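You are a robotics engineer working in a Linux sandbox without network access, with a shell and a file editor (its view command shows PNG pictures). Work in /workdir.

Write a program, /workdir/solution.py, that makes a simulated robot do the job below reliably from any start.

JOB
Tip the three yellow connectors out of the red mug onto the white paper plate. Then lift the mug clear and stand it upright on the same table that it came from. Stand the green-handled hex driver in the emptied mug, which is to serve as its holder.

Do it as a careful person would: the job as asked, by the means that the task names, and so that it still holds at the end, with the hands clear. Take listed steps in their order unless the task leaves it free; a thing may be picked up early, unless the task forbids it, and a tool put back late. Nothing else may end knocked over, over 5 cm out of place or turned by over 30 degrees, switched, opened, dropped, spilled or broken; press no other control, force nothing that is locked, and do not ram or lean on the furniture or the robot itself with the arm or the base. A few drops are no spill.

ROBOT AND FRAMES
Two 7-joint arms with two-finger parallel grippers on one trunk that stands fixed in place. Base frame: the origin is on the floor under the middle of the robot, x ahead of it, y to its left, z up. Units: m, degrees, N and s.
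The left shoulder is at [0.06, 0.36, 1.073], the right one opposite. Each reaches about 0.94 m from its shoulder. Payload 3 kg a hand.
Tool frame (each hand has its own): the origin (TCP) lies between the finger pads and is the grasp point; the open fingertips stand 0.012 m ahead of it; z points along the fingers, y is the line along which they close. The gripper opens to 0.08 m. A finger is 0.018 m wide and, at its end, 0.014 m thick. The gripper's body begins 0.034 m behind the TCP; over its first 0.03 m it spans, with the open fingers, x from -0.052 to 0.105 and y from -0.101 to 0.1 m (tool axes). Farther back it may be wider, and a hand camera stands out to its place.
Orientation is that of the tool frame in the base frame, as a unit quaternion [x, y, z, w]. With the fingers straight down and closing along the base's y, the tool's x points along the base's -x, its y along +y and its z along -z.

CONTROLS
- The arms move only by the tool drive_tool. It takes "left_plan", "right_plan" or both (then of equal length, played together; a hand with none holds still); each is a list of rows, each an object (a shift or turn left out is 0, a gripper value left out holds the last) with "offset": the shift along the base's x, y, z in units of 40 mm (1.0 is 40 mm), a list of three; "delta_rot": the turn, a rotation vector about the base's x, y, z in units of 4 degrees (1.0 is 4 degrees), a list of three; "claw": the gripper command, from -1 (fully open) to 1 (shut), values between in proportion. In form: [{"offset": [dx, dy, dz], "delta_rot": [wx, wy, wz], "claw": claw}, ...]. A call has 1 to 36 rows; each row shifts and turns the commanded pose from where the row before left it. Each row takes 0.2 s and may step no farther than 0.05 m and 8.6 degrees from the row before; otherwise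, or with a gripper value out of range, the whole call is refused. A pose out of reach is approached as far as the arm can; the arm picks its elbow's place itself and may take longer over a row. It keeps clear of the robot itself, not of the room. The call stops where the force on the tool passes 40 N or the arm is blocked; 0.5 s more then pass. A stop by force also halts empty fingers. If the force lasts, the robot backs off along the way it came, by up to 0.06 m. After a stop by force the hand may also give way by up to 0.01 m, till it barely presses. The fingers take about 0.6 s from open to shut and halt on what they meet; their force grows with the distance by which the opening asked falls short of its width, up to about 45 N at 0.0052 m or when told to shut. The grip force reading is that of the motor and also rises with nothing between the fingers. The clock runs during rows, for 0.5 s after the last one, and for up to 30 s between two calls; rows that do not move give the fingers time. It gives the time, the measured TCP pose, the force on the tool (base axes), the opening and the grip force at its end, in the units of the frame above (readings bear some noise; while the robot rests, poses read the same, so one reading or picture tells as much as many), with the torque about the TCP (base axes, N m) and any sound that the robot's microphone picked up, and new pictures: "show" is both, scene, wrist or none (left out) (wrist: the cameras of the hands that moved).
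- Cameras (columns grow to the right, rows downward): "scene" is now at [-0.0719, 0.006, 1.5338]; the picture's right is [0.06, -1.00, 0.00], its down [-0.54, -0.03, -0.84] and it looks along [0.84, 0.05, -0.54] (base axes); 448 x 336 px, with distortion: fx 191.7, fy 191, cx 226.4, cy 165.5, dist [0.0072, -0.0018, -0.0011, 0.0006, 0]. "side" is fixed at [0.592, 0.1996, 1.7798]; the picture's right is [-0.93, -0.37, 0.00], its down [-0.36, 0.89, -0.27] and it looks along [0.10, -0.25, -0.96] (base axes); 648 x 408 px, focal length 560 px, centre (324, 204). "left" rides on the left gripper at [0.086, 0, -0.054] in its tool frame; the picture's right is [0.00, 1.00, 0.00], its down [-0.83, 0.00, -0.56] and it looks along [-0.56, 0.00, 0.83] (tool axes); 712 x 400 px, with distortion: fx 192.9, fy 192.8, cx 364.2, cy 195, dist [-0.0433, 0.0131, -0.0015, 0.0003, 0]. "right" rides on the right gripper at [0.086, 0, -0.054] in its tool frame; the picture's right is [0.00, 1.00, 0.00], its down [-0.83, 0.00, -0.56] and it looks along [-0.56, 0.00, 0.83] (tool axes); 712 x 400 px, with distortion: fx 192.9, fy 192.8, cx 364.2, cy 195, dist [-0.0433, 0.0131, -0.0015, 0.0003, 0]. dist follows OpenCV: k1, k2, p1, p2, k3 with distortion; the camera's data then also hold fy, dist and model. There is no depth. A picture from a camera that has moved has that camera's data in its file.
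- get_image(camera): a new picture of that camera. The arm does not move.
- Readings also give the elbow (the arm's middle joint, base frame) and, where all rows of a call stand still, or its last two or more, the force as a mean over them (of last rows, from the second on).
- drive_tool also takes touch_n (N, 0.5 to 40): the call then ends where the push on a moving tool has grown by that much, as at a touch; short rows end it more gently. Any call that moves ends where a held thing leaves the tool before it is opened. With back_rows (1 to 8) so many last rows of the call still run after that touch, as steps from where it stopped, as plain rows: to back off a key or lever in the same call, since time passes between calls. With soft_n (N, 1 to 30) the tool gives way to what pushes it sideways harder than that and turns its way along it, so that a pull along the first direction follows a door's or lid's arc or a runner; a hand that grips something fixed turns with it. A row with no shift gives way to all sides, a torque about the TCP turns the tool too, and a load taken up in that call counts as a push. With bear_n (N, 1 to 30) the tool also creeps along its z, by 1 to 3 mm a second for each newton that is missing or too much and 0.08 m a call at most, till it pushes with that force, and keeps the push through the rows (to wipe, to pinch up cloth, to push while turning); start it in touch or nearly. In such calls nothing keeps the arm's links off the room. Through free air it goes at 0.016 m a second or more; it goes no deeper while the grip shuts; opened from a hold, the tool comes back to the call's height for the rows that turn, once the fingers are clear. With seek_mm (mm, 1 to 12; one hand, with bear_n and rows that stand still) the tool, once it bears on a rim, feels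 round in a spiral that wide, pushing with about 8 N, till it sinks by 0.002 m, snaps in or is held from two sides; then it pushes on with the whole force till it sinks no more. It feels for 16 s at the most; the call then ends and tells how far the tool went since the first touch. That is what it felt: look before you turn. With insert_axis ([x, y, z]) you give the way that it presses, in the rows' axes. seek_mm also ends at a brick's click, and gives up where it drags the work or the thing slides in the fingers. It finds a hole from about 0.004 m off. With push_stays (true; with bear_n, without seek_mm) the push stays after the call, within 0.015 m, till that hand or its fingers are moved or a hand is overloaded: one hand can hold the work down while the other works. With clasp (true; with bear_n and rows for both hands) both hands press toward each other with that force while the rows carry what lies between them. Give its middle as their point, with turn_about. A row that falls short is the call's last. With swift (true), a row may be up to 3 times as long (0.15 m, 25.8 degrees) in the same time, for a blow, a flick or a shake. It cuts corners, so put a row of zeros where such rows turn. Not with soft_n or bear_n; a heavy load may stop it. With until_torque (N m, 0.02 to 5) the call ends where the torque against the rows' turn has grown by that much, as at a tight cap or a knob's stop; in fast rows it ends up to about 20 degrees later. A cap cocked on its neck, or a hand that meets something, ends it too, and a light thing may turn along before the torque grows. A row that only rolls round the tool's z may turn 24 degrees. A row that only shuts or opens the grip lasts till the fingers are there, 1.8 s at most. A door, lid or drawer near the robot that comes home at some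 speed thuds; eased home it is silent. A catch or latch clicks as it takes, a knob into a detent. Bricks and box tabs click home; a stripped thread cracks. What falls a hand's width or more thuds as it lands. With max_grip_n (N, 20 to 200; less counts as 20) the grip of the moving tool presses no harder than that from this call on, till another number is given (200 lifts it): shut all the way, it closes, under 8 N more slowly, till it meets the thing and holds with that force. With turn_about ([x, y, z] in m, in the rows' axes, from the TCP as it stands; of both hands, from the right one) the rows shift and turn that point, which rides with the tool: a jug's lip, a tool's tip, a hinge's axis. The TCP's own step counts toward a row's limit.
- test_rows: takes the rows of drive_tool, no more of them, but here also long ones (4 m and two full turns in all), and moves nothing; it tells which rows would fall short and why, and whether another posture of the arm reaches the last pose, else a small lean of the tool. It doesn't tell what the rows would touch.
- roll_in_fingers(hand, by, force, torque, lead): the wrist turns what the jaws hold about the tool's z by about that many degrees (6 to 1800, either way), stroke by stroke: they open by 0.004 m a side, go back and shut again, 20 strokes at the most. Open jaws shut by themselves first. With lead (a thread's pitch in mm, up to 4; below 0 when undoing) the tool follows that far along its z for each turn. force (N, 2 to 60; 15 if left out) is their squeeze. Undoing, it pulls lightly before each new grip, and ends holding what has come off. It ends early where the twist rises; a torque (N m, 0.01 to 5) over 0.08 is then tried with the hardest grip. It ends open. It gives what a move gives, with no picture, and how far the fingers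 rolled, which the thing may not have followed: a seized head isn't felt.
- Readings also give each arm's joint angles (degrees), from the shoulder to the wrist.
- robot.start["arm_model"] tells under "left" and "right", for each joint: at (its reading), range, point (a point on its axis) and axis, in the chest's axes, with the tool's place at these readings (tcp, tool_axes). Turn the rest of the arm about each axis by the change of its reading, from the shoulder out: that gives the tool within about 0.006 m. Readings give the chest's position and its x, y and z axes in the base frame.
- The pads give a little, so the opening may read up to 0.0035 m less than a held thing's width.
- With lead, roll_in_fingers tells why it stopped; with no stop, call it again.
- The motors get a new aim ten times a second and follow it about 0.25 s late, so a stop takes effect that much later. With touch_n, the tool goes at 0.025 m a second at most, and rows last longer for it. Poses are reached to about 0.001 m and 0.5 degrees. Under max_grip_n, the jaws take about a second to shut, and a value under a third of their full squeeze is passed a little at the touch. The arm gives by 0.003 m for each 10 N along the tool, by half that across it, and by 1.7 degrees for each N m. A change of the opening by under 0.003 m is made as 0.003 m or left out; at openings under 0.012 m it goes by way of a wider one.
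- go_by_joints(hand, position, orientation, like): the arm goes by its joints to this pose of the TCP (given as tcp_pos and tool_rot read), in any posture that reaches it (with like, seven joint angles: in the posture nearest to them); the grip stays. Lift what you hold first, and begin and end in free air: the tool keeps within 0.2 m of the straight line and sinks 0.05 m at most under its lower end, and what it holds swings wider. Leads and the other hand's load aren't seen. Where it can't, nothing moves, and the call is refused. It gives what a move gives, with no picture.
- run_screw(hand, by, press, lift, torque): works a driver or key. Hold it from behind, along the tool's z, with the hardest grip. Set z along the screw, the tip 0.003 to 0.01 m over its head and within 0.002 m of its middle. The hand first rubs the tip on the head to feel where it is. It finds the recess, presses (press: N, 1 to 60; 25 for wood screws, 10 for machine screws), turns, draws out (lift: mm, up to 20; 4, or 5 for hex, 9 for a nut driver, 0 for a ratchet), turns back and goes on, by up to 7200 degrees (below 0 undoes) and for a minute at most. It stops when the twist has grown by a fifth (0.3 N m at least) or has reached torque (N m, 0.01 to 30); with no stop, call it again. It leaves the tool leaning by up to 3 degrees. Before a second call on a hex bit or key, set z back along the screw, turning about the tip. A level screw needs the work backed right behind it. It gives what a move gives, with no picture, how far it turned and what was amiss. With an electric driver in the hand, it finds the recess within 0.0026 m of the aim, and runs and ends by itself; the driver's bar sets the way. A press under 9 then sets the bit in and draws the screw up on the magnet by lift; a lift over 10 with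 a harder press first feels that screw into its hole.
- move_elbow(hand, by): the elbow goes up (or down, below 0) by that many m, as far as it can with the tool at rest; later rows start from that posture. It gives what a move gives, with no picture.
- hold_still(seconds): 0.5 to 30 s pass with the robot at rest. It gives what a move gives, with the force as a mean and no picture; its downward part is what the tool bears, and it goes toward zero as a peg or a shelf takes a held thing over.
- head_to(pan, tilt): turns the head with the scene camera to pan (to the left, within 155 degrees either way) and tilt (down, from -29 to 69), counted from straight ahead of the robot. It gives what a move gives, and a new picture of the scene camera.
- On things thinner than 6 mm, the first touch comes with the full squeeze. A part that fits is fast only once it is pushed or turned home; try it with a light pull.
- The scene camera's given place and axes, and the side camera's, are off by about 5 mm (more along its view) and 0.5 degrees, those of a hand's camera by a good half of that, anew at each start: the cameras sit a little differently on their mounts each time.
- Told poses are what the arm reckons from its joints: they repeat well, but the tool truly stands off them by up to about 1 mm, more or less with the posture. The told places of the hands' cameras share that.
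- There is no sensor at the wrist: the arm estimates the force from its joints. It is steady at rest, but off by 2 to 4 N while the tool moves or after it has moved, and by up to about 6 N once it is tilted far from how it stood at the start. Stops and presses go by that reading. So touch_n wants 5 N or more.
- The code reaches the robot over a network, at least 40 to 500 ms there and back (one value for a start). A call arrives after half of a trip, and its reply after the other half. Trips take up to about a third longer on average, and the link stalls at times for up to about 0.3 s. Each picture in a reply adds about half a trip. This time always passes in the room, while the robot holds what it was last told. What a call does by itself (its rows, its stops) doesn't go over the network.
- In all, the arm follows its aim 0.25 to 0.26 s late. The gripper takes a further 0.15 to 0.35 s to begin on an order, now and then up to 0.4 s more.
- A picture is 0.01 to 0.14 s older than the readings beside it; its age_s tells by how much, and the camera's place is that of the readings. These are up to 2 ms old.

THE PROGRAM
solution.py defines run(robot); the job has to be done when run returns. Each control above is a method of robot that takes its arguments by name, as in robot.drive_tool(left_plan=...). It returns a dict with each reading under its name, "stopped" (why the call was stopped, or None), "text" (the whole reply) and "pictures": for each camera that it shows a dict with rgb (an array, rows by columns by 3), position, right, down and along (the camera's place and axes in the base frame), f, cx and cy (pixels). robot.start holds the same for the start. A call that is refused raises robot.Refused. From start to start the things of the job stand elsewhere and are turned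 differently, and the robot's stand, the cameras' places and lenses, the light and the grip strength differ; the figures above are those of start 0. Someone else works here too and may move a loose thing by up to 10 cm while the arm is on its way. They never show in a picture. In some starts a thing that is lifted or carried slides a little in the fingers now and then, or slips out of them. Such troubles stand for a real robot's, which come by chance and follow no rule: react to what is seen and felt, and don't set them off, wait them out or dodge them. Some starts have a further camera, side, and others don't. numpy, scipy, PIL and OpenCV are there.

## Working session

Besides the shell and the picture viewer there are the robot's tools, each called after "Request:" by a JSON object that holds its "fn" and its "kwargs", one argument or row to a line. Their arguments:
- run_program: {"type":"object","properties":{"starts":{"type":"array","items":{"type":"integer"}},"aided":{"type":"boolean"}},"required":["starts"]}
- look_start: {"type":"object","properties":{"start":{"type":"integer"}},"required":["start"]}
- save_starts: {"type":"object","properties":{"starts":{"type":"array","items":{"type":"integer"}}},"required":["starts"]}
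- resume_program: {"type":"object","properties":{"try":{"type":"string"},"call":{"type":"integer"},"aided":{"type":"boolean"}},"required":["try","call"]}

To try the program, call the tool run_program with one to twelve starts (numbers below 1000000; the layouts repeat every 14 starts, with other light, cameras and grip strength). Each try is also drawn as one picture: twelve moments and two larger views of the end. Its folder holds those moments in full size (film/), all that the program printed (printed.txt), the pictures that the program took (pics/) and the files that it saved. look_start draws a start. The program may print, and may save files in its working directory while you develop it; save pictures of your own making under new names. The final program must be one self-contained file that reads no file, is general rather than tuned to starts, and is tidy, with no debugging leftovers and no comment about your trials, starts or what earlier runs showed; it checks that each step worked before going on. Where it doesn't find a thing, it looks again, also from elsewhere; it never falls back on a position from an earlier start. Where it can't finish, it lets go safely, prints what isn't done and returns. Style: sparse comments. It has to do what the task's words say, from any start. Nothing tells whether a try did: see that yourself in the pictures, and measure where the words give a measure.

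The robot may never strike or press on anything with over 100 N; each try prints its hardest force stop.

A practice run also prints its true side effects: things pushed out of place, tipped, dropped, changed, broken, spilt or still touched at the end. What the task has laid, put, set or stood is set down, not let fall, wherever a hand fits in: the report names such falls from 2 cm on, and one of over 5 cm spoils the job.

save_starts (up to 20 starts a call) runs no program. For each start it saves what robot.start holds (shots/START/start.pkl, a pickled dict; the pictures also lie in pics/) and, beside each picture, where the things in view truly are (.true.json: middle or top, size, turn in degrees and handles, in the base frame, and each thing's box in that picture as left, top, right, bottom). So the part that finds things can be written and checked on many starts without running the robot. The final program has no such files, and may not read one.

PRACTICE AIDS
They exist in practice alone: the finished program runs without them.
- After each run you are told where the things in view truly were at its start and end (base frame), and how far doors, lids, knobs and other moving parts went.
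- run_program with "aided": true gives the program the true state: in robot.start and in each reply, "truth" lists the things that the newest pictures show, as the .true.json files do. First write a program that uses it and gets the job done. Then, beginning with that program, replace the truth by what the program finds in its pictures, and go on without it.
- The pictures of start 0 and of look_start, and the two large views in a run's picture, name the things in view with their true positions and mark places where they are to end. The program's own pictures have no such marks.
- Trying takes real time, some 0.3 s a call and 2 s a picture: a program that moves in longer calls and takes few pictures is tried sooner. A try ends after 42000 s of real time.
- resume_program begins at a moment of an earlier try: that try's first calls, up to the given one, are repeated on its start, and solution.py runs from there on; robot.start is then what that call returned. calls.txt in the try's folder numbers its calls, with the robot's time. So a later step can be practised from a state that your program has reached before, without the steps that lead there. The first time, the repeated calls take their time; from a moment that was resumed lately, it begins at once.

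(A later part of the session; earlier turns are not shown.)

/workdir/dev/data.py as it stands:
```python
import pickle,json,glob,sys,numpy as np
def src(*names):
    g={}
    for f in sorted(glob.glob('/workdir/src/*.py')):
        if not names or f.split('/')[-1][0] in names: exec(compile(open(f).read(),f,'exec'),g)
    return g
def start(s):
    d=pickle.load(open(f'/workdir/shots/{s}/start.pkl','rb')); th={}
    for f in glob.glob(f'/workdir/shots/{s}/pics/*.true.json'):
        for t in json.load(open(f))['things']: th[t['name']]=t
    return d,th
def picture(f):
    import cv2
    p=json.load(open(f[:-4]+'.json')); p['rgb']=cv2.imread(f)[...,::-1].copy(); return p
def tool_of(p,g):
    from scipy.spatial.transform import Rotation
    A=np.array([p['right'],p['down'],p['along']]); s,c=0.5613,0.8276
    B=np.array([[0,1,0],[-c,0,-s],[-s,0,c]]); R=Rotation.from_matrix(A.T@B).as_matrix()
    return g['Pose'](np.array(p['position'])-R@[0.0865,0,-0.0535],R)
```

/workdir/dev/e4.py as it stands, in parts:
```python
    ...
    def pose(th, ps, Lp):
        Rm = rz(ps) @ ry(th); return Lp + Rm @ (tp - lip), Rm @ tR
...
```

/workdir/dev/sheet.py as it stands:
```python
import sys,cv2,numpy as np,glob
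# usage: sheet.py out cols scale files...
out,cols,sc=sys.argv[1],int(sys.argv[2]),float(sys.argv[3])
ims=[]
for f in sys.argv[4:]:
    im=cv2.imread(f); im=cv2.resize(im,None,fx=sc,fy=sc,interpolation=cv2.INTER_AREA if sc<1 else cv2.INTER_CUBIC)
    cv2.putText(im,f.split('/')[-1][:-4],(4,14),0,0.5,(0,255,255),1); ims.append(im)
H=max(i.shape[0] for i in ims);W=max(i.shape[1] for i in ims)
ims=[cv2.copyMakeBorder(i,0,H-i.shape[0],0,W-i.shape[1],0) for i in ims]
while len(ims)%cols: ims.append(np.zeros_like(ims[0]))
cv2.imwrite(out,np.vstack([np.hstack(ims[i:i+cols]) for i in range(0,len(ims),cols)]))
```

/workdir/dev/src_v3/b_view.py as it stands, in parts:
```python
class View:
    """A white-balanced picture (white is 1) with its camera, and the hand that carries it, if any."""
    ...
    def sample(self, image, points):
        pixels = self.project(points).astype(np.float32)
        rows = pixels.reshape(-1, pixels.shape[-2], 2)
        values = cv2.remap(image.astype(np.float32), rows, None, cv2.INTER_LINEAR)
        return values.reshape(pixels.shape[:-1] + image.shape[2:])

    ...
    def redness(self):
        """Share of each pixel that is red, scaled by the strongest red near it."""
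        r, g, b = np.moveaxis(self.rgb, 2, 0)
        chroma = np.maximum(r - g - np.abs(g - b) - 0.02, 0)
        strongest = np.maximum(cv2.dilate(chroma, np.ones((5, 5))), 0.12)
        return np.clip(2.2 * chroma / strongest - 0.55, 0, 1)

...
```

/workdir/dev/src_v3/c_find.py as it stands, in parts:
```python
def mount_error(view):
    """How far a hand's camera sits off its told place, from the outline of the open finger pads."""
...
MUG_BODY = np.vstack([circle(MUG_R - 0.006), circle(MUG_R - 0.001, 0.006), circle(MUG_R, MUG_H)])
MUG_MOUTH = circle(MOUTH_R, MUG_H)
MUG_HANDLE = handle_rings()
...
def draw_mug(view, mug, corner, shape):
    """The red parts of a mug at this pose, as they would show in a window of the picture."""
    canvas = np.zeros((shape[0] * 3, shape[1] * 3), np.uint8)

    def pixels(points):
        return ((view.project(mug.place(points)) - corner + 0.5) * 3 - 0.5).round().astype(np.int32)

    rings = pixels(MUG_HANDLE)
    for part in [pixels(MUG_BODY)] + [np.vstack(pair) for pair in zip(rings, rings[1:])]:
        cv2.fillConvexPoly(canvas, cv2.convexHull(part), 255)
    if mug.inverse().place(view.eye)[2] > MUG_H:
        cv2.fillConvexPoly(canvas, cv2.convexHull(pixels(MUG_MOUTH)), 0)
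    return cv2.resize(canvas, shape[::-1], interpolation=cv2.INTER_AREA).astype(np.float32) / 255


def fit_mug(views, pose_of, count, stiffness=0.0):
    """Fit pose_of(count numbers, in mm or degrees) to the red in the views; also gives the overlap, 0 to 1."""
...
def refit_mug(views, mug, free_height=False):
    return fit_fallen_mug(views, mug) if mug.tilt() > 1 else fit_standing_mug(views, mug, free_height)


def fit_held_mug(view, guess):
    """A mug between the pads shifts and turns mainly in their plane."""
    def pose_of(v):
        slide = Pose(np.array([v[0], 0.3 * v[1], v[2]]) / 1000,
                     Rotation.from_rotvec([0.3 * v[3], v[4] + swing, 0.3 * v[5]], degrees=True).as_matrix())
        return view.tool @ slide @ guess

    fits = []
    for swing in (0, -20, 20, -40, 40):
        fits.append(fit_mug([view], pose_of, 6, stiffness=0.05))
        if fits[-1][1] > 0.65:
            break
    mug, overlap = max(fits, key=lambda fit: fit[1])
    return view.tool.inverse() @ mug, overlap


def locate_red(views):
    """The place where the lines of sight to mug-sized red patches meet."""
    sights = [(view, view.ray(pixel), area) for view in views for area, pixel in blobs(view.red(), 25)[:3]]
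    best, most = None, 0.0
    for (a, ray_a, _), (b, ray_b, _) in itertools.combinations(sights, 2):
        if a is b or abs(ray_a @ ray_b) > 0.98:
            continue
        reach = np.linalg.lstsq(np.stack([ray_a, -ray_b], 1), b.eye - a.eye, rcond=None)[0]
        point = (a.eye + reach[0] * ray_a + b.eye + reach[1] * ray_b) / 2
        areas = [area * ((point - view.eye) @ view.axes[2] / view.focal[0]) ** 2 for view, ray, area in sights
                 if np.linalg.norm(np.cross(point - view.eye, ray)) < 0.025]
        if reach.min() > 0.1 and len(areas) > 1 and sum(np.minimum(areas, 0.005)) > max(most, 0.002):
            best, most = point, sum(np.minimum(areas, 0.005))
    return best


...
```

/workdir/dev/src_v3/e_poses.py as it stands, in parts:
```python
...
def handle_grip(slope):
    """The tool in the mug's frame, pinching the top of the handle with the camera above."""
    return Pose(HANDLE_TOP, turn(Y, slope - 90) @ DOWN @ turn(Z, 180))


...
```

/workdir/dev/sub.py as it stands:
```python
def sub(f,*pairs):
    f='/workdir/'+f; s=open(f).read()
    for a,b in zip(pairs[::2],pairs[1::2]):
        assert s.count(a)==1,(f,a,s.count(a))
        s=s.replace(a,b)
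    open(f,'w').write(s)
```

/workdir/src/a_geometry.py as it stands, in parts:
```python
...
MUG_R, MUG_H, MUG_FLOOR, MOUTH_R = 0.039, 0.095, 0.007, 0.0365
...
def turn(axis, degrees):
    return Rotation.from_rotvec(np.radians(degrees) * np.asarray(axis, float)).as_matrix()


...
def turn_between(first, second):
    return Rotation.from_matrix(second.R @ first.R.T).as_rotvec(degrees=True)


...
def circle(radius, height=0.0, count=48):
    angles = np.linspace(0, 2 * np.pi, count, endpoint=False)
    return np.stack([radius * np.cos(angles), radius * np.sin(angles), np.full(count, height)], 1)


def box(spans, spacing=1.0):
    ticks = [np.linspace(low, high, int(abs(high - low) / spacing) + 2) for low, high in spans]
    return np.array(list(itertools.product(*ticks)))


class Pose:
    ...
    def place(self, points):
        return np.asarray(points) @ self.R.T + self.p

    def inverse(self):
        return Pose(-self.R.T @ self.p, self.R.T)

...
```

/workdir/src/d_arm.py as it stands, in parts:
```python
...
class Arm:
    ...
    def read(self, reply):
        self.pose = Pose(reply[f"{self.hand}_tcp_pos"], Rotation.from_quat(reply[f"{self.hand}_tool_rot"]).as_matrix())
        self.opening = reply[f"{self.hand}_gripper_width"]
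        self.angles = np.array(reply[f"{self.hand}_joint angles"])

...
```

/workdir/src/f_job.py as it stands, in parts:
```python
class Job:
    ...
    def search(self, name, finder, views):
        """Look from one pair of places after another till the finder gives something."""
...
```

Request:
{"fn": "run_program", "kwargs": {
  "starts": [146,147,149,151,155,137]
}}

```text
start 146: the program crashed; ended at 460 s after 264 calls; force stops 0; side effects: tea mug tipped; tea mug is still touched; picture: runs/031_start146/film.png
truly, at the start (base frame, m): mug middle [0.642, 0.02, 0.787], turned 180.0 degrees; paper plate middle [0.685, -0.198, 0.749], turned 99.0 degrees; power connector middle [0.646, 0.012, 0.751], turned 0.0 degrees; power connector middle [0.674, 0.012, 0.751], turned 0.0 degrees; power connector middle [0.66, 0.035, 0.751], turned 0.0 degrees; second window-side table top top [0.925, 0.363, 0.74], turned -88.0 degrees; hex driver middle [0.608, 0.324, 0.748], turned -62.0 degrees; tool pouch middle [0.887, -0.027, 0.791], turned 90.0 degrees
truly, at the end (base frame, m): mug middle [0.631, -0.475, 1.029], turned -38.0 degrees; paper plate middle [0.685, -0.198, 0.749], turned 99.0 degrees; power connector middle [0.673, -0.2, 0.749], turned 92.0 degrees; power connector middle [0.652, -0.165, 0.749], turned -52.0 degrees; power connector middle [0.696, -0.177, 0.753], turned 173.0 degrees; second window-side table top top [0.925, 0.363, 0.74], turned -88.0 degrees; hex driver middle [0.608, 0.324, 0.748], turned -62.0 degrees; slim can middle [0.782, 0.516, 0.807], turned 55.0 degrees; slim can middle [0.876, 0.591, 0.807], turned 13.0 degrees
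Setback: it slipped out of the fingers
Traceback (most recent call last):
  File "solution.py", line 1362, in run
    job.survey()
    ~~~~~~~~~~^^
  File "solution.py", line 820, in survey
    self.mug = self.search("mug", self.spot_mug, views)
               ~~~~~~~~~~~^^^^^^^^^^^^^^^^^^^^^^^^^^^^^
  File "solution.py", line 786, in search
    raise Setback(f"the {name} is not to be seen")
<run_path>.Setback: the mug is not to be seen

start 147: the program ran to its end; ended at 418 s after 281 calls; force stops 0; side effects: none; picture: runs/031_start147/film.png
truly, at the start (base frame, m): mug middle [0.642, 0.02, 0.787], turned 180.0 degrees; paper plate middle [0.68, -0.243, 0.749], turned -83.0 degrees; power connector middle [0.646, 0.012, 0.751], turned 0.0 degrees; power connector middle [0.674, 0.012, 0.751], turned 0.0 degrees; power connector middle [0.66, 0.035, 0.751], turned 0.0 degrees; second window-side table top top [0.925, 0.363, 0.74], turned -88.0 degrees; hex driver middle [0.754, 0.215, 0.748], turned -124.0 degrees
truly, at the end (base frame, m): mug middle [0.631, 0.019, 0.787], turned -179.0 degrees; paper plate middle [0.68, -0.243, 0.749], turned -83.0 degrees; power connector middle [0.7, -0.261, 0.749], turned 122.0 degrees; power connector middle [0.665, -0.232, 0.749], turned 95.0 degrees; power connector middle [0.663, -0.263, 0.749], turned 22.0 degrees; second window-side table top top [0.925, 0.363, 0.74], turned -88.0 degrees; hex driver middle [0.754, 0.215, 0.748], turned -124.0 degrees; slim can middle [0.782, 0.516, 0.807], turned 55.0 degrees
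Setback: the mug has slid in the fingers

start 149: the program ran to its end; ended at 231 s after 142 calls; force stops 0; side effects: tea mug tipped; picture: runs/031_start149/film.png
truly, at the start (base frame, m): mug middle [0.642, 0.07, 0.787], turned 180.0 degrees; paper plate middle [0.662, -0.206, 0.749], turned 4.0 degrees; power connector middle [0.646, 0.062, 0.751], turned 0.0 degrees; power connector middle [0.674, 0.062, 0.751], turned 0.0 degrees; power connector middle [0.66, 0.085, 0.751], turned 0.0 degrees; second window-side table top top [0.925, 0.413, 0.74], turned -88.0 degrees; hex driver middle [0.79, 0.397, 0.748], turned 42.0 degrees
truly, at the end (base frame, m): mug middle [0.765, -0.065, 0.771], turned 26.0 degrees; paper plate middle [0.669, -0.233, 0.749], turned 1.0 degrees; power connector middle [0.673, -0.175, 0.749], turned 100.0 degrees; power connector middle [0.692, -0.178, 0.749], turned 70.0 degrees; power connector middle [0.657, -0.177, 0.753], turned -95.0 degrees; second window-side table top top [0.925, 0.413, 0.74], turned -88.0 degrees; hex driver middle [0.79, 0.397, 0.748], turned 42.0 degrees; slim can middle [0.782, 0.566, 0.807], turned 55.0 degrees
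Setback: a connector stays in the mug
Setback: the mug is not where it was
Setback: the mug has slid in the fingers
Setback: it slipped out of the fingers

start 151: the program ran to its end; ended at 402 s after 269 calls; force stops 0; side effects: none; picture: runs/031_start151/film.png
truly, at the start (base frame, m): mug middle [0.642, 0.02, 0.787], turned 180.0 degrees; paper plate middle [0.727, -0.301, 0.749], turned -72.0 degrees; power connector middle [0.646, 0.012, 0.751], turned 0.0 degrees; power connector middle [0.674, 0.012, 0.751], turned 0.0 degrees; power connector middle [0.66, 0.035, 0.751], turned 0.0 degrees; second window-side table top top [0.925, 0.363, 0.74], turned -88.0 degrees; hex driver middle [0.831, 0.28, 0.748], turned -100.0 degrees
truly, at the end (base frame, m): mug middle [0.608, 0.059, 0.787], turned -179.0 degrees; paper plate middle [0.723, -0.311, 0.749], turned -76.0 degrees; power connector middle [0.739, -0.346, 0.749], turned 125.0 degrees; power connector middle [0.729, -0.298, 0.749], turned 71.0 degrees; power connector middle [0.705, -0.308, 0.753], turned -15.0 degrees; second window-side table top top [0.925, 0.363, 0.74], turned -88.0 degrees; hex driver middle [0.831, 0.28, 0.748], turned -100.0 degrees; slim can middle [0.782, 0.516, 0.807], turned 55.0 degrees
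Setback: the mug has slid in the fingers
Setback: the mug has slid in the fingers
Setback: it slipped out of the fingers

start 155: the program ran to its end; ended at 353 s after 236 calls; force stops 0; side effects: none; picture: runs/031_start155/film.png
truly, at the start (base frame, m): mug middle [0.642, -0.03, 0.787], turned 180.0 degrees; paper plate middle [0.735, -0.366, 0.749], turned 95.0 degrees; power connector middle [0.646, -0.038, 0.751], turned 0.0 degrees; power connector middle [0.674, -0.038, 0.751], turned 0.0 degrees; power connector middle [0.66, -0.015, 0.751], turned 0.0 degrees; second window-side table top top [0.925, 0.313, 0.74], turned -88.0 degrees; hex driver middle [0.762, 0.095, 0.748], turned 143.0 degrees
truly, at the end (base frame, m): mug middle [0.641, -0.052, 0.787], turned -179.0 degrees; paper plate middle [0.736, -0.377, 0.749], turned 96.0 degrees; power connector middle [0.72, -0.353, 0.749], turned -53.0 degrees; power connector middle [0.728, -0.379, 0.753], turned 78.0 degrees; power connector middle [0.753, -0.426, 0.749], turned 113.0 degrees; second window-side table top top [0.925, 0.313, 0.74], turned -88.0 degrees; hex driver middle [0.762, 0.095, 0.748], turned 143.0 degrees; slim can middle [0.782, 0.466, 0.807], turned 55.0 degrees; slim can middle [0.876, 0.541, 0.807], turned 13.0 degrees
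Setback: it slipped out of the fingers
Setback: the mug is not where it was

start 137: the program ran to its end; ended at 335 s after 240 calls; force stops 0; side effects: none; picture: runs/031_start137/film.png
truly, at the start (base frame, m): mug middle [0.642, 0.02, 0.787], turned 180.0 degrees; paper plate middle [0.727, -0.301, 0.749], turned -72.0 degrees; power connector middle [0.646, 0.012, 0.751], turned 0.0 degrees; power connector middle [0.674, 0.012, 0.751], turned 0.0 degrees; power connector middle [0.66, 0.035, 0.751], turned 0.0 degrees; second window-side table top top [0.925, 0.363, 0.74], turned -88.0 degrees; hex driver middle [0.831, 0.28, 0.748], turned -100.0 degrees
truly, at the end (base frame, m): mug middle [0.642, 0.018, 0.787], turned -179.0 degrees; paper plate middle [0.727, -0.301, 0.749], turned -72.0 degrees; power connector middle [0.739, -0.333, 0.749], turned 156.0 degrees; power connector middle [0.726, -0.312, 0.749], turned 152.0 degrees; power connector middle [0.704, -0.307, 0.749], turned 93.0 degrees; second window-side table top top [0.925, 0.363, 0.74], turned -88.0 degrees; hex driver middle [0.831, 0.28, 0.748], turned -100.0 degrees; slim can middle [0.782, 0.516, 0.807], turned 55.0 degrees
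Setback: the mug is not where it was
Setback: the plate is not where it was
```

```bash
cd /workdir; for r in runs/031_*; do echo $r; grep -h GRIP $r/log.txt | cut -c1-260; done; echo; tail -32 runs/031_start146/log.txt | cut -c1-170
```

```text
runs/031_start137
46s c35 GRIP -0.062 0.074 force 21.3 w 0.014 swings -2 -2 -2 -2 -2 -2 -2 5 tcp [-64, 78] [-64, 78] [-64, 76]
113s c83 GRIP -0.061 0.074 force 22.1 w 0.014 swings -14 -14 -14 -14 -14 -14 -13 -13 tcp [-62, 75] [-63, 76] [-63, 75]
181s c133 GRIP -0.063 0.075 force 22.3 w 0.014 swings -22 -33 -34 -38 -43 -43 -42 -31 tcp [-63, 74] [-64, 73] [-66, 75]
252s c183 GRIP -0.061 0.076 force 21.9 w 0.014 swings -17 -18 -18 -19 -19 -18 -18 -20! tcp [-62, 74] [-63, 75] [-59, 72]
299s c209 GRIP -0.0625 0.0765 failed swings  tcp []
335s c238 GRIP -0.0595 0.075 failed swings 2 2 3 tcp [[-60, 77], [-60, 77], [-60, 77]]
runs/031_start146
59s c35 GRIP -0.0625 0.0765 force 18.3 w 0.0139 swings -23 -31 -30 -32 -32 -21 -19 -6 tcp [-62, 73] [-64, 73] [-67, 81]
145s c85 GRIP -0.0595 0.075 force 16.8 w 0.0139 swings -14 -14 -13 -14 -13 -13 -13 13 tcp [-61, 74] [-62, 75] [-64, 75]
225s c131 GRIP -0.062 0.074 force 18.9 w 0.0139 swings 1 1 1 -0 0 -0 0 2 tcp [-63, 75] [-65, 75] [-64, 73]
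307s c179 GRIP -0.061 0.074 force 18.0 w 0.0139 swings -2 -2 -2 -2 -2 -2 -2 -1 tcp [-62, 76] [-63, 75] [-62, 74]
393s c227 GRIP -0.063 0.075 force 17.5 w 0.0139 swings -20 -31 -33 -36 -36 -35 -21 -13 tcp [-63, 74] [-65, 73] [-63, 69]
422s c242 GRIP -0.063 0.075 failed swings -20 -31 -33 -36 -36 -35 -21 -13 -12 6 6 -3 -29 tcp [[-63, 74], [-62, 74], [-65, 73], [-63, 70], [-63, 71], [-65, 72], [-68, 76], [-63, 69], [-64, 69], [-65, 71], [-64, 72], [-64, 70], [-63, 73]]
runs/031_start147
52s c35 GRIP -0.0625 0.0765 failed swings -22 -58! -59! -59 -57! tcp [[-62, 75], [-56, 67], [-57, 67], [-58, 67], [-57, 66]]
97s c69 GRIP -0.0595 0.075 force 18.9 w 0.0139 swings -7 -7 -6 -6 -6 -6 -6 -6 tcp [-61, 76] [-62, 76] [-61, 75]
171s c119 GRIP -0.062 0.074 force 20.6 w 0.0139 swings 2 2 3 1 2 2 2 2 tcp [-62, 76] [-64, 76] [-63, 74]
243s c167 GRIP -0.061 0.074 force 19.8 w 0.0139 swings 2 1 2 1 1 1 3 3 tcp [-61, 76] [-62, 77] [-62, 74]
315s c215 GRIP -0.063 0.075 force 19.3 w 0.0139 swings 2 2 3 3 2 2 2 4 tcp [-63, 77] [-64, 77] [-63, 75]
388s c263 GRIP -0.061 0.076 force 17.8 w 0.0139 swings -18 -19 -18 -20 -19 -19 -19 -16 tcp [-61, 74] [-63, 75] [-63, 75]
runs/031_start149
101s c53 GRIP -0.061 0.074 failed swings 2 1 -1 -2 -2 35 35 35 36 37 36 34 35 32 tcp [[-62, 76], [-62, 76], [-64, 76], [-64, 76], [-64, 76], [-65, 80], [-66, 80], [-66, 79], [-66, 80], [-66, 82], [-66, 81], [-65, 79], [-64, 82], [-65, 80]]
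145s c87 GRIP -0.063 0.075 force 20.3 w 0.014 swings 2 2 2 2 1 1 2 2 tcp [-63, 77] [-64, 77] [-64, 75]
194s c113 GRIP -0.061 0.076 failed swings  tcp []
230s c140 GRIP -0.0625 0.0765 failed swings -21 -35 -55! tcp [[-62, 74], [-62, 73], [-68, 87]]
runs/031_start151
68s c43 GRIP -0.0595 0.075 failed swings 0 1 1 1! 1! 31 26! -19! -21! tcp [[-62, 76], [-62, 77], [-63, 77], [-63, 77], [-63, 77], [-64, 82], [-70, 86], [-77, 79], [-74, 81]]
113s c77 GRIP -0.062 0.074 force 19.6 w 0.0139 swings -21 -25 -23 -27 -26 -25 -22 -22 tcp [-63, 73] [-66, 76] [-66, 75]
189s c127 GRIP -0.061 0.074 force 20.6 w 0.0139 swings -23 -29 -28 -35 -35 -32 -28 -16! tcp [-62, 72] [-66, 76] [-72, 81]
263s c177 GRIP -0.063 0.075 force 19.8 w 0.0139 swings -22 -27 -28 -34 -35 -32 -29 2 tcp [-62, 72] [-66, 75] [-66, 72]
326s c217 GRIP -0.061 0.076 failed swings -17 -20! -25! tcp [[-63, 74], [-56, 94], [-57, 93]]
370s c251 GRIP -0.0625 0.0765 force 20.5 w 0.0139 swings -19 -23 -24 -32 -33 -30 -19 -15 tcp [-64, 74] [-64, 75] [-66, 72]
runs/031_start155
35s c24 GRIP -0.0595 0.075 failed swings  tcp []
80s c58 GRIP -0.062 0.074 force 20.8 w 0.0141 swings -15 -19 -28 -31 -29 -26 -26 -25 tcp [-62, 73] [-63, 73] [-64, 72]
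155s c108 GRIP -0.061 0.074 force 19.8 w 0.0141 swings -4 -4 -3 -4 -3 -3! -3! -3! tcp [-62, 76] [-62, 76] [-62, 74]
203s c134 GRIP -0.063 0.075 failed swings  tcp []
248s c168 GRIP -0.061 0.076 force 19.6 w 0.0141 swings -19 -19 -19 -20 -20 -19 -20 -18 tcp [-62, 73] [-63, 74] [-63, 74]
323s c218 GRIP -0.0625 0.0765 force 20.5 w 0.0141 swings -25 -33 -34 -36 -37 -35 -32 -30 tcp [-62, 72] [-64, 72] [-63, 71]

393s c227 fit_held_mug ov 0.82 tcp in mug [-63, 3, 69] [685, -108, 846] yaw 86 tilt 119 
393s c227 GRIP -0.063 0.075 force 17.5 w 0.0139 swings -20 -31 -33 -36 -36 -35 -21 -13 tcp [-63, 74] [-65, 73] [-63, 69]
395s c229 fit_held_mug ov 0.83 tcp in mug [-64, 2, 69] [685, -108, 860] yaw 87 tilt 119 
398s c231 fit_held_mug ov 0.72 tcp in mug [-65, 1, 71] [681, -86, 808] yaw -81 tilt 53 
402s c233 fit_held_mug ov 0.75 tcp in mug [-64, 1, 72] [670, -59, 798] yaw -56 tilt 23 
405s c235 fit_held_mug ov 0.84 tcp in mug [-64, 2, 70] [667, -48, 777] yaw -45 tilt 9 
405s c235 spot_driver None 
405s c235 free_spot [0, 0, 1] 
408s c237 fit_held_mug ov 0.82 tcp in mug [-63, -5, 73] [621, 5, 760] yaw -13 tilt 27 
411s c238   STOP stopped in row 4 (right hand): the held thing left the tool; the commanded pose is now the measured 
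411s c238 put_mug SETBACK it slipped out of the fingers
411s c239 fit_held_mug ov 0.95 tcp in mug [-54, 1, 44] [593, 4, 768] yaw 2 tilt 57 
422s c242 clear_hands done 
422s c242 GRIP -0.063 0.075 failed swings -20 -31 -33 -36 -36 -35 -21 -13 -12 6 6 -3 -29 tcp [[-63, 74], [-62, 74], [-65, 73], [-63, 70], [-63, 71], [-65, 72], [-68, 76],
422s c244 refit_mug ov 0.31 [724, -18, 741] yaw 10 tilt 0 
422s c244 search_mug ov 0.02 [646, -236, 741] yaw 132 tilt 0 
422s c244 search_fallen_mug ov 0.45 [799, -197, 780] yaw 18 tilt 90 (2.8)
422s c244 spot_mug None (3.3)
430s c248 refit_mug ov 0.00 [662, 18, 741] yaw -7 tilt 0 
430s c248 spot_mug None 
435s c252 refit_mug ov 0.24 [701, 10, 741] yaw -29 tilt 0 
435s c252 search_mug ov 0.00 [526, -118, 741] yaw 104 tilt 0 
435s c252 search_fallen_mug ov 0.25 [735, -167, 780] yaw 57 tilt 90 (2.1)
435s c252 spot_mug None (2.5)
443s c256 refit_mug ov 0.02 [681, 16, 741] yaw -3 tilt 0 
443s c256 search_mug ov 0.00 [726, -163, 741] yaw -168 tilt 0 
443s c256 search_fallen_mug ov 0.25 [930, -174, 780] yaw 48 tilt 90 (2.4)
443s c256 spot_mug None (2.8)
453s c260 refit_mug ov 0.00 [669, 16, 741] yaw -2 tilt 0 
453s c260 spot_mug None 
459s c264 refit_mug ov 0.00 [659, 19, 741] yaw -1 tilt 0 
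459s c264 spot_mug None 
```

```bash
cd /workdir && cat > dev/pic_at.py <<'E'
import sys,glob,re
def pic(run,call,hand='right'):
    L=[l.split() for l in open(f'runs/{run}/calls.txt')]
    n=sum(1 for l in L[:call] if l[-1]=='get_image')
    P=sorted(p for p in glob.glob(f'runs/{run}/pics/*.png') if not p.split('/')[-1].startswith('000'))
    return P[n-1]
if __name__=='__main__':
    print(' '.join(pic(a.split(':')[0],int(a.split(':')[1])) for a in sys.argv[1:]))
E
grep -n "ov 0\.[0-4]" runs/031_start155/log.txt runs/030_start147/log.txt runs/030_start146/log.txt | grep fit_held | cut -c1-140; python3 dev/sheet.py view/a.png 3 0.7 $(python3 dev/pic_at.py 030_start146:75 030_start146:271 030_start146:319 030_start147:231 031_start155:104 031_start155:108 031_start146:237 031_start146:239 031_start146:244)
```

```text
runs/031_start155/log.txt:73:147s c104 fit_held_mug ov 0.05 tcp in mug [-56, -10, 120] [744, -218, 812] yaw -136 tilt 87 (1.4)
runs/031_start155/log.txt:74:151s c106 fit_held_mug ov 0.04 tcp in mug [-53, -12, 120] [746, -227, 823] yaw 164 tilt 92 (1.5)
runs/031_start155/log.txt:77:155s c108 fit_held_mug ov 0.04 tcp in mug [-55, -12, 104] [743, -248, 848] yaw 115 tilt 109 (1.3)
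runs/031_start155/log.txt:79:158s c110 fit_held_mug ov 0.03 tcp in mug [-55, -11, 104] [756, -246, 860] yaw 103 tilt 112 (1.3)
runs/030_start147/log.txt:52:110s c75 fit_held_mug ov 0.44 tcp in mug [-63, 13, 65] [679, -152, 785] yaw -67 tilt 65 (1.3)
runs/030_start147/log.txt:54:112s c77 fit_held_mug ov 0.45 tcp in mug [-65, 2, 75] [681, -157, 789] yaw -90 tilt 56 (1.4)
runs/030_start147/log.txt:55:116s c79 fit_held_mug ov 0.47 tcp in mug [-64, -6, 72] [684, -166, 806] yaw -87 tilt 37 (1.5)
runs/030_start147/log.txt:175:347s c231 fit_held_mug ov 0.10 tcp in mug [-13, -2, 149] [681, -87, 876] yaw 91 tilt 101 (1.3)
runs/030_start147/log.txt:177:349s c233 fit_held_mug ov 0.06 tcp in mug [-19, -5, 152] [687, -85, 902] yaw 107 tilt 107 (1.2)
runs/030_start147/log.txt:178:354s c235 fit_held_mug ov 0.17 tcp in mug [-13, -1, 149] [669, -61, 781] yaw -78 tilt 43 (1.3)
runs/030_start147/log.txt:179:358s c237 fit_held_mug ov 0.21 tcp in mug [-12, 1, 154] [668, -97, 736] yaw -56 tilt 5 (1.5)
runs/030_start147/log.txt:180:362s c239 fit_held_mug ov 0.48 tcp in mug [-64, -2, 73] [698, -127, 840] yaw -47 tilt 38 (1.4)
runs/030_start146/log.txt:52:127s c75 fit_held_mug ov 0.37 tcp in mug [-50, 8, 129] [697, -15, 802] yaw -88 tilt 82 (1.0)
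runs/030_start146/log.txt:54:130s c77 fit_held_mug ov 0.39 tcp in mug [-68, 7, 170] [692, 44, 846] yaw 87 tilt 99 (1.1)
runs/030_start146/log.txt:55:134s c79 fit_held_mug ov 0.41 tcp in mug [-73, 15, 140] [660, 26, 823] yaw 1 tilt 88 (1.2)
runs/030_start146/log.txt:196:467s c271 fit_held_mug ov 0.49 tcp in mug [-63, -5, 67] [687, -117, 807] yaw 114 tilt 97 (1.1)
runs/030_start146/log.txt:198:470s c273 fit_held_mug ov 0.49 tcp in mug [-63, -3, 69] [687, -116, 818] yaw 102 tilt 94 (1.2)
runs/030_start146/log.txt:200:479s c277 fit_held_mug ov 0.49 tcp in mug [-63, 4, 68] [667, -61, 799] yaw -55 tilt 24 (1.9)
runs/030_start146/log.txt:231:556s c319 fit_held_mug ov 0.31 tcp in mug [-64, 13, 161] [677, -26, 914] yaw 83 tilt 130 (1.1)
runs/030_start146/log.txt:233:558s c321 fit_held_mug ov 0.32 tcp in mug [-63, 16, 158] [680, -28, 927] yaw 77 tilt 129 (1.2)
runs/030_start146/log.txt:234:564s c323 fit_held_mug ov 0.28 tcp in mug [-64, 13, 161] [655, 23, 790] yaw -70 tilt 72 (1.2)
```

View /workdir/view/a.png

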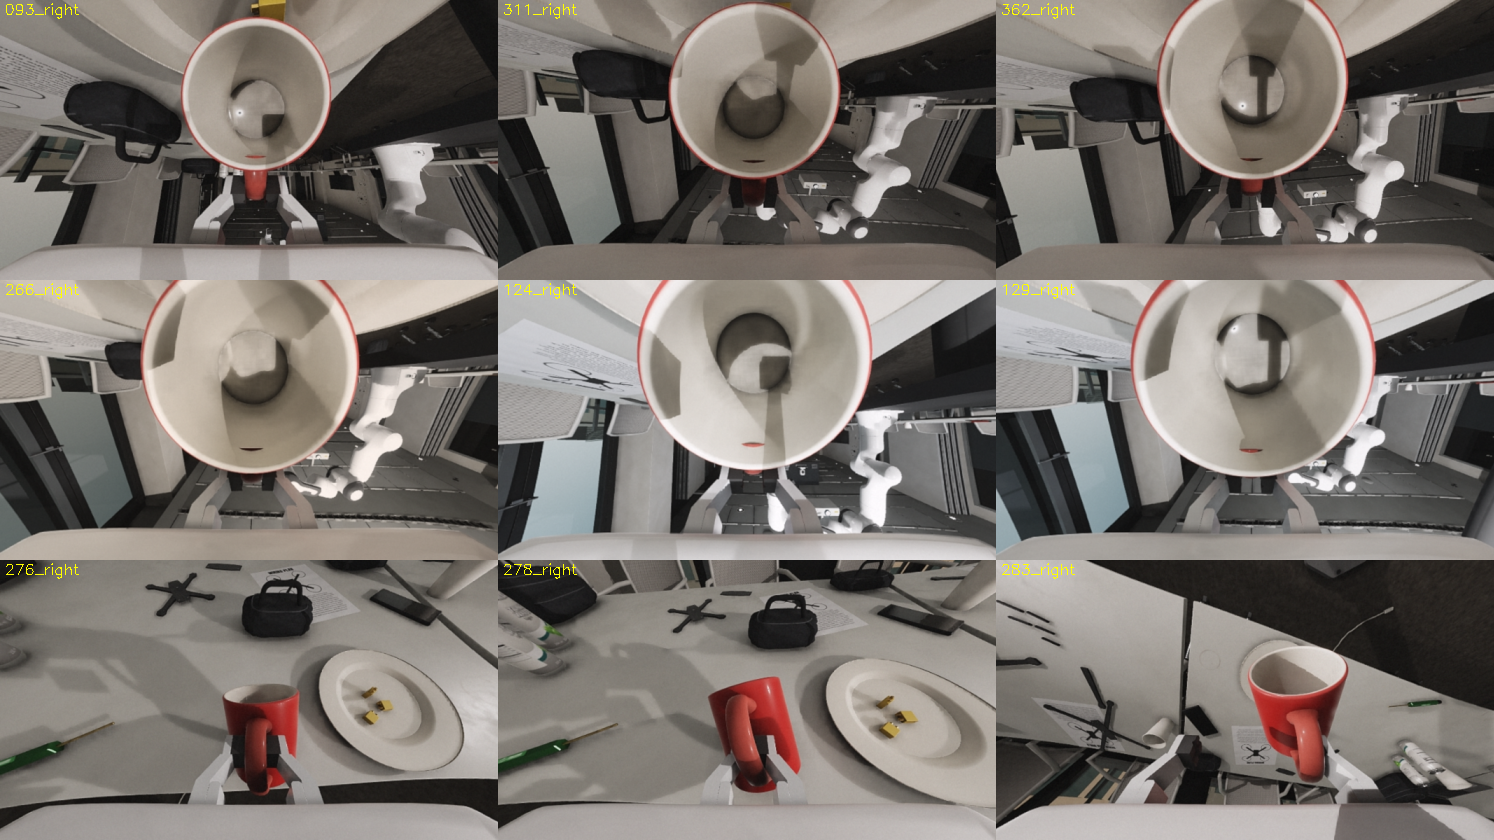

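```bash
cd /workdir && cat > dev/t_swing4.py <<'E'
import sys,time,re,os; sys.path.insert(0,'dev')
from data import *
from pic_at import pic
from multiprocessing import Pool
os.environ['OMP_NUM_THREADS']='1'
g=src(); globals().update(g); cv2.setNumThreads(1)
def cases():
    out=[]
    for f in sorted(glob.glob('runs/03[01]_start*/log.txt')+glob.glob('runs/025_start15[14]/log.txt')):
        run=f.split('/')[1]
        for k,l in enumerate(open(f)):
            m=re.match(r'\d+s c(\d+) fit_held_mug ov (\S+)',l)
            if m and (float(m.group(2))<0.6 or k%12==0): out.append((run,int(m.group(1)),float(m.group(2))))
    return out
M={}
def view(run,call):
    if run not in M:
        p=picture(f'runs/{run}/pics/000_right.png'); M[run]=mount_error(View(p,tool_of(p,g),0.08))
    p=picture(pic(run,call)); return View(p,tool_of(p,g),0.014,M[run])
base=handle_grip(33).inverse()
def one(c):
    v=view(*c[:2]); t=time.time(); h,ov=fit_held_mug(v,base)
    return c,ov,np.round(h.inverse().p*1000).astype(int).tolist(),np.round(turn_between(base,h)).astype(int).tolist(),time.time()-t
if __name__=='__main__':
    with Pool(os.cpu_count()) as P: R=P.map(one,cases())
    for c,ov,p,s,t in R:
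        if c[2]<0.6 or ov<0.65: print(c,f'{ov:.2f}',p,s,f'{t:.1f}')
    print('easy',np.mean([r[1] for r in R if r[0][2]>=0.6]).round(3),np.mean([r[4] for r in R if r[0][2]>=0.6]).round(2),'hard ok',sum(r[1]>0.5 for r in R if r[0][2]<0.6),'of',sum(r[0][2]<0.6 for r in R))
E
nproc; python3 dev/t_swing4.py | tail -1
cat > dev/t_rim.py <<'E'
exec(open('dev/t_swing4.py').read().split("def one")[0])
# rim width in the picture against ring size
for run,call in (('030_start146',75),('030_start146',319),('030_start147',231),('031_start155',108),('025_start151',29),('025_start151',23),('025_start152',44),('025_start147',25),('025_start149',25)):
    v=view(run,call); r=v.redness()*v.open; ys,xs=np.nonzero(r[:250]>0.5)
    lo,hi=np.percentile(xs,[0.3,99.7]).astype(int); row=int(np.median(ys[xs<lo+3]))
    print(run,call,'radius px',(hi-lo)/2,'band px',r[row-2:row+3,lo-6:lo+20].sum()/5,r[row-2:row+3,hi-20:hi+6].sum()/5)
E
python3 dev/t_rim.py
```

```text
2
easy 0.791 0.63 hard ok 18 of 51
030_start146 75 radius px 225.5 band px 3.4465134 0.0
030_start146 319 radius px 224.5 band px 4.041568 0.0
030_start147 231 radius px 156.0 band px 4.3981504 4.1944056
031_start155 108 radius px 258.5 band px 4.7689047 0.0
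025_start151 29 radius px 190.5 band px 5.1799254 4.569392
025_start151 23 radius px 81.0 band px 3.422784 3.5338776
025_start152 44 radius px 211.0 band px 3.3419926 0.0
025_start147 25 radius px 215.0 band px 2.9692051 0.0
025_start149 25 radius px 211.5 band px 3.4787383 0.0
```

```bash
cd /workdir && cat > dev/t_stand.py <<'E'
import sys,time,re,os; sys.path.insert(0,'dev')
from data import *
from pic_at import pic
from multiprocessing import Pool
g=src(); globals().update(g); cv2.setNumThreads(1)
def one(f):
    run=f.split('/')[1]; L=[l for l in open(f) if 'refit_mug' in l][:4]
    p=picture(f'runs/{run}/pics/000_right.png'); m=mount_error(View(p,tool_of(p,g),0.08)); out=[]
    for l in L:
        call=int(re.search(r' c(\d+)',l).group(1)); P=np.array(eval(re.search(r'\[[^\]]*\]',l).group(0)))/1000
        p=picture(pic(run,call)); v=View(p,tool_of(p,g),0.04,m)
        mug,ov=refit_mug([v],Pose(P+[0.002,0,-0.002]),True); out.append([mug.p[0]*1000-661,mug.p[2]*1000-740,ov*100])
    vs=[]
    for h in ('left','right'):
        p=picture(f'runs/{run}/pics/000_{h}.png'); T=tool_of(p,g); vs.append(View(p,T,0.08,mount_error(View(p,T,0.08))))
    mug,ov=refit_mug(vs,Pose(P+[0.002,0,-0.002]),True); out.append([mug.p[0]*1000-661,mug.p[2]*1000-740,ov*100])
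    return out
if __name__=='__main__':
    F=sorted(glob.glob('runs/025_start*/log.txt')+glob.glob('runs/021_start*/log.txt'))
    with Pool(2) as P: R=np.array(P.map(one,F))
    print('cols x,z,ov; rows standoff,.05,.03,0,survey'); print(np.hstack([R.mean(0),R.std(0),R.min(0)[:,2:]]).round(1))
E
python3 dev/t_stand.py; python3 - <<'E'
import sys; sys.path.insert(0,'dev')
from sub import sub
sub('src/c_find.py','''        cv2.fillConvexPoly(canvas, cv2.convexHull(pixels(MUG_MOUTH)), 0)
''','''        mouth = cv2.convexHull(pixels(MUG_MOUTH))
        cv2.fillConvexPoly(canvas, mouth, 0)
        cv2.polylines(canvas, [mouth], True, 255, thickness=6)
''','MUG_MOUTH = circle(MOUTH_R, MUG_H)','MUG_MOUTH = circle(MUG_R - 0.001, MUG_H)')
E
python3 dev/t_stand.py;  python3 dev/t_swing4.py | tail -1
```

```text
cols x,z,ov; rows standoff,.05,.03,0,survey
[[ 7.6 -2.6 85.  18.4  1.4  1.1 83.1]
 [ 6.5 -1.4 82.9 18.5  1.4  1.3 80.1]
 [ 6.  -0.7 80.9 18.6  1.3  1.7 76.6]
 [ 5.6  0.5 74.8 18.6  0.6  2.1 68.6]
 [ 7.6 -0.4 84.5 18.7  2.   2.  79.7]]
cols x,z,ov; rows standoff,.05,.03,0,survey
[[ 7.4 -1.9 86.  18.5  1.3  0.8 84.6]
 [ 6.7 -0.9 85.4 18.7  0.8  1.  83.3]
 [ 6.4 -0.2 85.  18.7  0.6  1.1 81.9]
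 [ 6.5  0.1 80.3 18.7  0.5  1.6 77.2]
 [ 7.3 -1.4 80.  18.7  2.   1.9 75.5]]
easy 0.805 0.63 hard ok 27 of 51
```

```bash
cd /workdir && python3 - <<'E'
import sys; sys.path.insert(0,'dev')
from sub import sub
sub('src/c_find.py','''    if mug.inverse().place(view.eye)[2] > MUG_H:
        mouth = cv2.convexHull(pixels(MUG_MOUTH))
        cv2.fillConvexPoly(canvas, mouth, 0)
        cv2.polylines(canvas, [mouth], True, 255, thickness=6)
''','''    eye = mug.inverse().place(view.eye) - MUG_H * Z
    if eye[2] > 0:
        red_rim = min(MUG_R - MOUTH_R, 0.0005 + 2.3 * np.linalg.norm(eye) / view.focal[0])
        cv2.fillConvexPoly(canvas, cv2.convexHull(pixels(circle(MUG_R - red_rim, MUG_H))), 0)
''','MUG_MOUTH = circle(MUG_R - 0.001, MUG_H)\n','')
E
python3 dev/t_stand.py;  python3 dev/t_swing4.py
```

```text
cols x,z,ov; rows standoff,.05,.03,0,survey
[[ 7.5 -2.5 85.  18.4  1.4  1.1 83.1]
 [ 6.4 -0.8 85.  18.8  1.   1.3 81.6]
 [ 6.2 -0.2 84.7 18.6  0.5  1.3 80.3]
 [ 6.4  0.1 81.3 18.7  0.4  1.7 78. ]
 [ 7.6 -0.4 84.5 18.7  2.   2.  79.7]]
('025_start151', 25, 0.59) 0.71 [-59, 2, 72] [1, 9, -2] 0.8
('025_start151', 29, 0.05) 0.04 [-13, -3, 148] [-2, 32, -1] 3.3
('025_start151', 31, 0.04) 0.04 [-13, 5, 148] [1, 30, 6] 3.0
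('025_start151', 33, 0.04) 0.09 [-12, 1, 149] [2, 30, 1] 2.9
('025_start151', 35, 0.32) 0.81 [-69, -1, 79] [-1, 43, 0] 2.9
('025_start151', 37, 0.41) 0.41 [-73, 1, 147] [3, 3, -3] 2.9
('030_start146', 75, 0.37) 0.86 [-63, 1, 79] [0, 32, 0] 1.6
('030_start146', 77, 0.39) 0.87 [-63, 1, 79] [0, 31, -1] 1.6
('030_start146', 79, 0.41) 0.86 [-63, 2, 79] [0, 32, -1] 1.5
('030_start146', 271, 0.49) 0.75 [-63, 2, 77] [3, 37, 2] 3.3
('030_start146', 273, 0.49) 0.74 [-63, 3, 76] [3, 37, 0] 2.7
('030_start146', 275, 0.51) 0.84 [-63, 0, 72] [0, 33, 1] 2.9
('030_start146', 277, 0.49) 0.84 [-63, 1, 71] [0, 32, -1] 2.6
('030_start146', 319, 0.31) 0.76 [-65, 2, 81] [0, 46, -1] 3.0
('030_start146', 321, 0.32) 0.78 [-65, 3, 80] [2, 45, -2] 3.0
('030_start146', 323, 0.28) 0.81 [-65, -2, 79] [1, 44, 4] 2.6
('030_start147', 75, 0.44) 0.80 [-64, 0, 80] [0, 44, 1] 2.9
('030_start147', 77, 0.45) 0.80 [-64, 2, 80] [3, 44, 0] 2.4
('030_start147', 79, 0.47) 0.80 [-64, 2, 81] [1, 45, -1] 3.2
('030_start147', 231, 0.1) 0.10 [-15, 2, 145] [-1, 29, 1] 2.1
('030_start147', 233, 0.06) 0.10 [-26, 1, 149] [0, 18, 1] 2.3
('030_start147', 235, 0.17) 0.16 [-13, -7, 147] [-5, 28, 1] 3.3
('030_start147', 237, 0.21) 0.17 [-45, 3, 139] [5, 4, 1] 3.0
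('030_start147', 239, 0.48) 0.27 [-26, -6, 158] [-7, 22, -1] 2.3
('030_start149', 110, 0.51) 0.72 [-63, -2, 75] [0, 33, 3] 3.0
('030_start149', 112, 0.56) 0.84 [-63, 1, 75] [0, 33, -1] 2.9
('030_start149', 114, 0.56) 0.89 [-64, 0, 71] [-1, 30, 0] 2.3
('030_start149', 198, 0.59) 0.85 [-63, 1, 78] [1, 31, 1] 1.9
('030_start149', 200, 0.44) 0.12 [-62, 5, 74] [-1, 43, -7] 3.7
('030_start149', 202, 0.46) 0.13 [-63, 5, 76] [8, 45, 2] 2.8
('030_start149', 204, 0.45) 0.06 [-54, 12, 116] [3, 5, -7] 2.2
('030_start149', 206, 0.27) 0.00 [-52, 15, 91] [11, 15, -7] 3.1
('030_start149', 208, 0.16) 0.00 [-52, 15, 96] [6, 18, -10] 3.2
('030_start149', 210, 0.06) 0.03 [-51, -9, 126] [-1, 11, 10] 3.0
('030_start153', 121, 0.27) 0.14 [-43, 4, 128] [1, 1, -7] 3.4
('030_start155', 37, 0.54) 0.83 [-65, 0, 74] [-3, 31, -2] 2.5
('030_start155', 39, 0.54) 0.81 [-65, 2, 74] [2, 32, 0] 2.5
('030_start155', 41, 0.54) 0.84 [-65, 1, 74] [1, 32, 0] 2.7
('030_start155', 43, 0.55) 0.84 [-65, 2, 73] [1, 30, 0] 2.7
('031_start149', 31, 0.56) 0.83 [-66, -2, 82] [-2, 36, 1] 3.4
('031_start149', 33, 0.58) 0.49 [-64, -2, 87] [-2, 42, 1] 3.3
('031_start149', 35, 0.56) 0.28 [-66, 12, 135] [3, -10, -5] 3.7
('031_start149', 37, 0.57) 0.26 [-57, -1, 136] [0, 6, 0] 2.8
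('031_start149', 39, 0.59) 0.27 [-58, 1, 145] [1, 6, 1] 3.1
('031_start149', 41, 0.59) 0.34 [-72, -13, 136] [-4, -14, 7] 3.5
('031_start151', 27, 0.13) 0.08 [-18, -1, 159] [-2, 28, 6] 2.8
('031_start151', 29, 0.12) 0.12 [-26, -1, 153] [-1, 25, -1] 2.4
('031_start155', 21, 0.71) 0.34 [-43, 8, 115] [7, 11, -6] 1.0
('031_start155', 104, 0.05) 0.08 [-13, -2, 157] [-5, 30, 0] 2.9
('031_start155', 106, 0.04) 0.06 [-11, -3, 162] [1, 28, -3] 2.4
('031_start155', 108, 0.04) 0.01 [-51, -6, 90] [-5, 42, 5] 2.5
('031_start155', 110, 0.03) 0.01 [-51, 6, 90] [5, 41, -4] 3.0
easy 0.819 0.68 hard ok 24 of 51
```

```bash
cd /workdir && python3 - <<'E'
import sys,re; sys.path.insert(0,'dev')
from sub import sub
s=open('src/c_find.py').read()
a=s.index('def fit_held_mug'); b=s.index('def locate_red')
s=s[:a]+'''def swung_poses(view, guess):
    """Where to seek a held mug: as it was, swung toward the camera till its rim lies on red, or sagging."""
    yield guess
    gaps = cv2.distanceTransform((view.redness() < 0.5).astype(np.uint8), cv2.DIST_L2, 3)
    swung = [Pose(np.zeros(3), turn(Y, swing)) @ guess for swing in range(0, 70, 3)]
    shifts = box([(-0.015, 0.015), (-0.004, 0.004), (-0.015, 0.015)], 0.0041)
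    rims = np.array([pose.place(circle(MUG_R, MUG_H, 24)) + shifts[:, None] for pose in swung])
    scores = view.sample(np.exp(-gaps / 6), view.tool.place(rims)).mean(2)
    swing, shift = np.unravel_index(scores.argmax(), scores.shape)
    yield swung[swing] + shifts[shift]
    for swing in (-20, -40, 20, -60):
        yield Pose(np.zeros(3), turn(Y, swing)) @ guess


def fit_held_mug(view, guess):
    """A mug between the pads shifts and turns mainly in their plane."""
    def pose_of(v):
        slide = Pose(np.array([v[0], 0.3 * v[1], v[2]]) / 1000,
                     Rotation.from_rotvec([0.3 * v[3], v[4], 0.3 * v[5]], degrees=True).as_matrix())
        return view.tool @ slide @ seed

    fits = []
    for seed in swung_poses(view, guess):
        fits.append(fit_mug([view], pose_of, 6, stiffness=0.05))
        if fits[-1][1] > 0.65:
            break
    mug, overlap = max(fits, key=lambda fit: fit[1])
    return view.tool.inverse() @ mug, overlap


'''+s[b:]
open('src/c_find.py','w').write(s)
E
python3 dev/t_swing4.py | awk '$4<0.7 || /easy/'
```

```text
('030_start149', 200, 0.44) 0.17 [-66, 5, 87] [3, 49, -1] 3.4
('030_start149', 202, 0.46) 0.38 [-62, -2, 69] [0, 63, 2] 3.8
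('030_start149', 204, 0.45) 0.69 [-64, 4, 85] [2, 70, -2] 1.1
('030_start153', 121, 0.27) 0.19 [-29, 1, 177] [1, 1, -7] 3.9
('031_start155', 21, 0.71) 0.37 [-45, 4, 112] [4, 8, -4] 1.4
easy 0.819 0.6 hard ok 48 of 51
```

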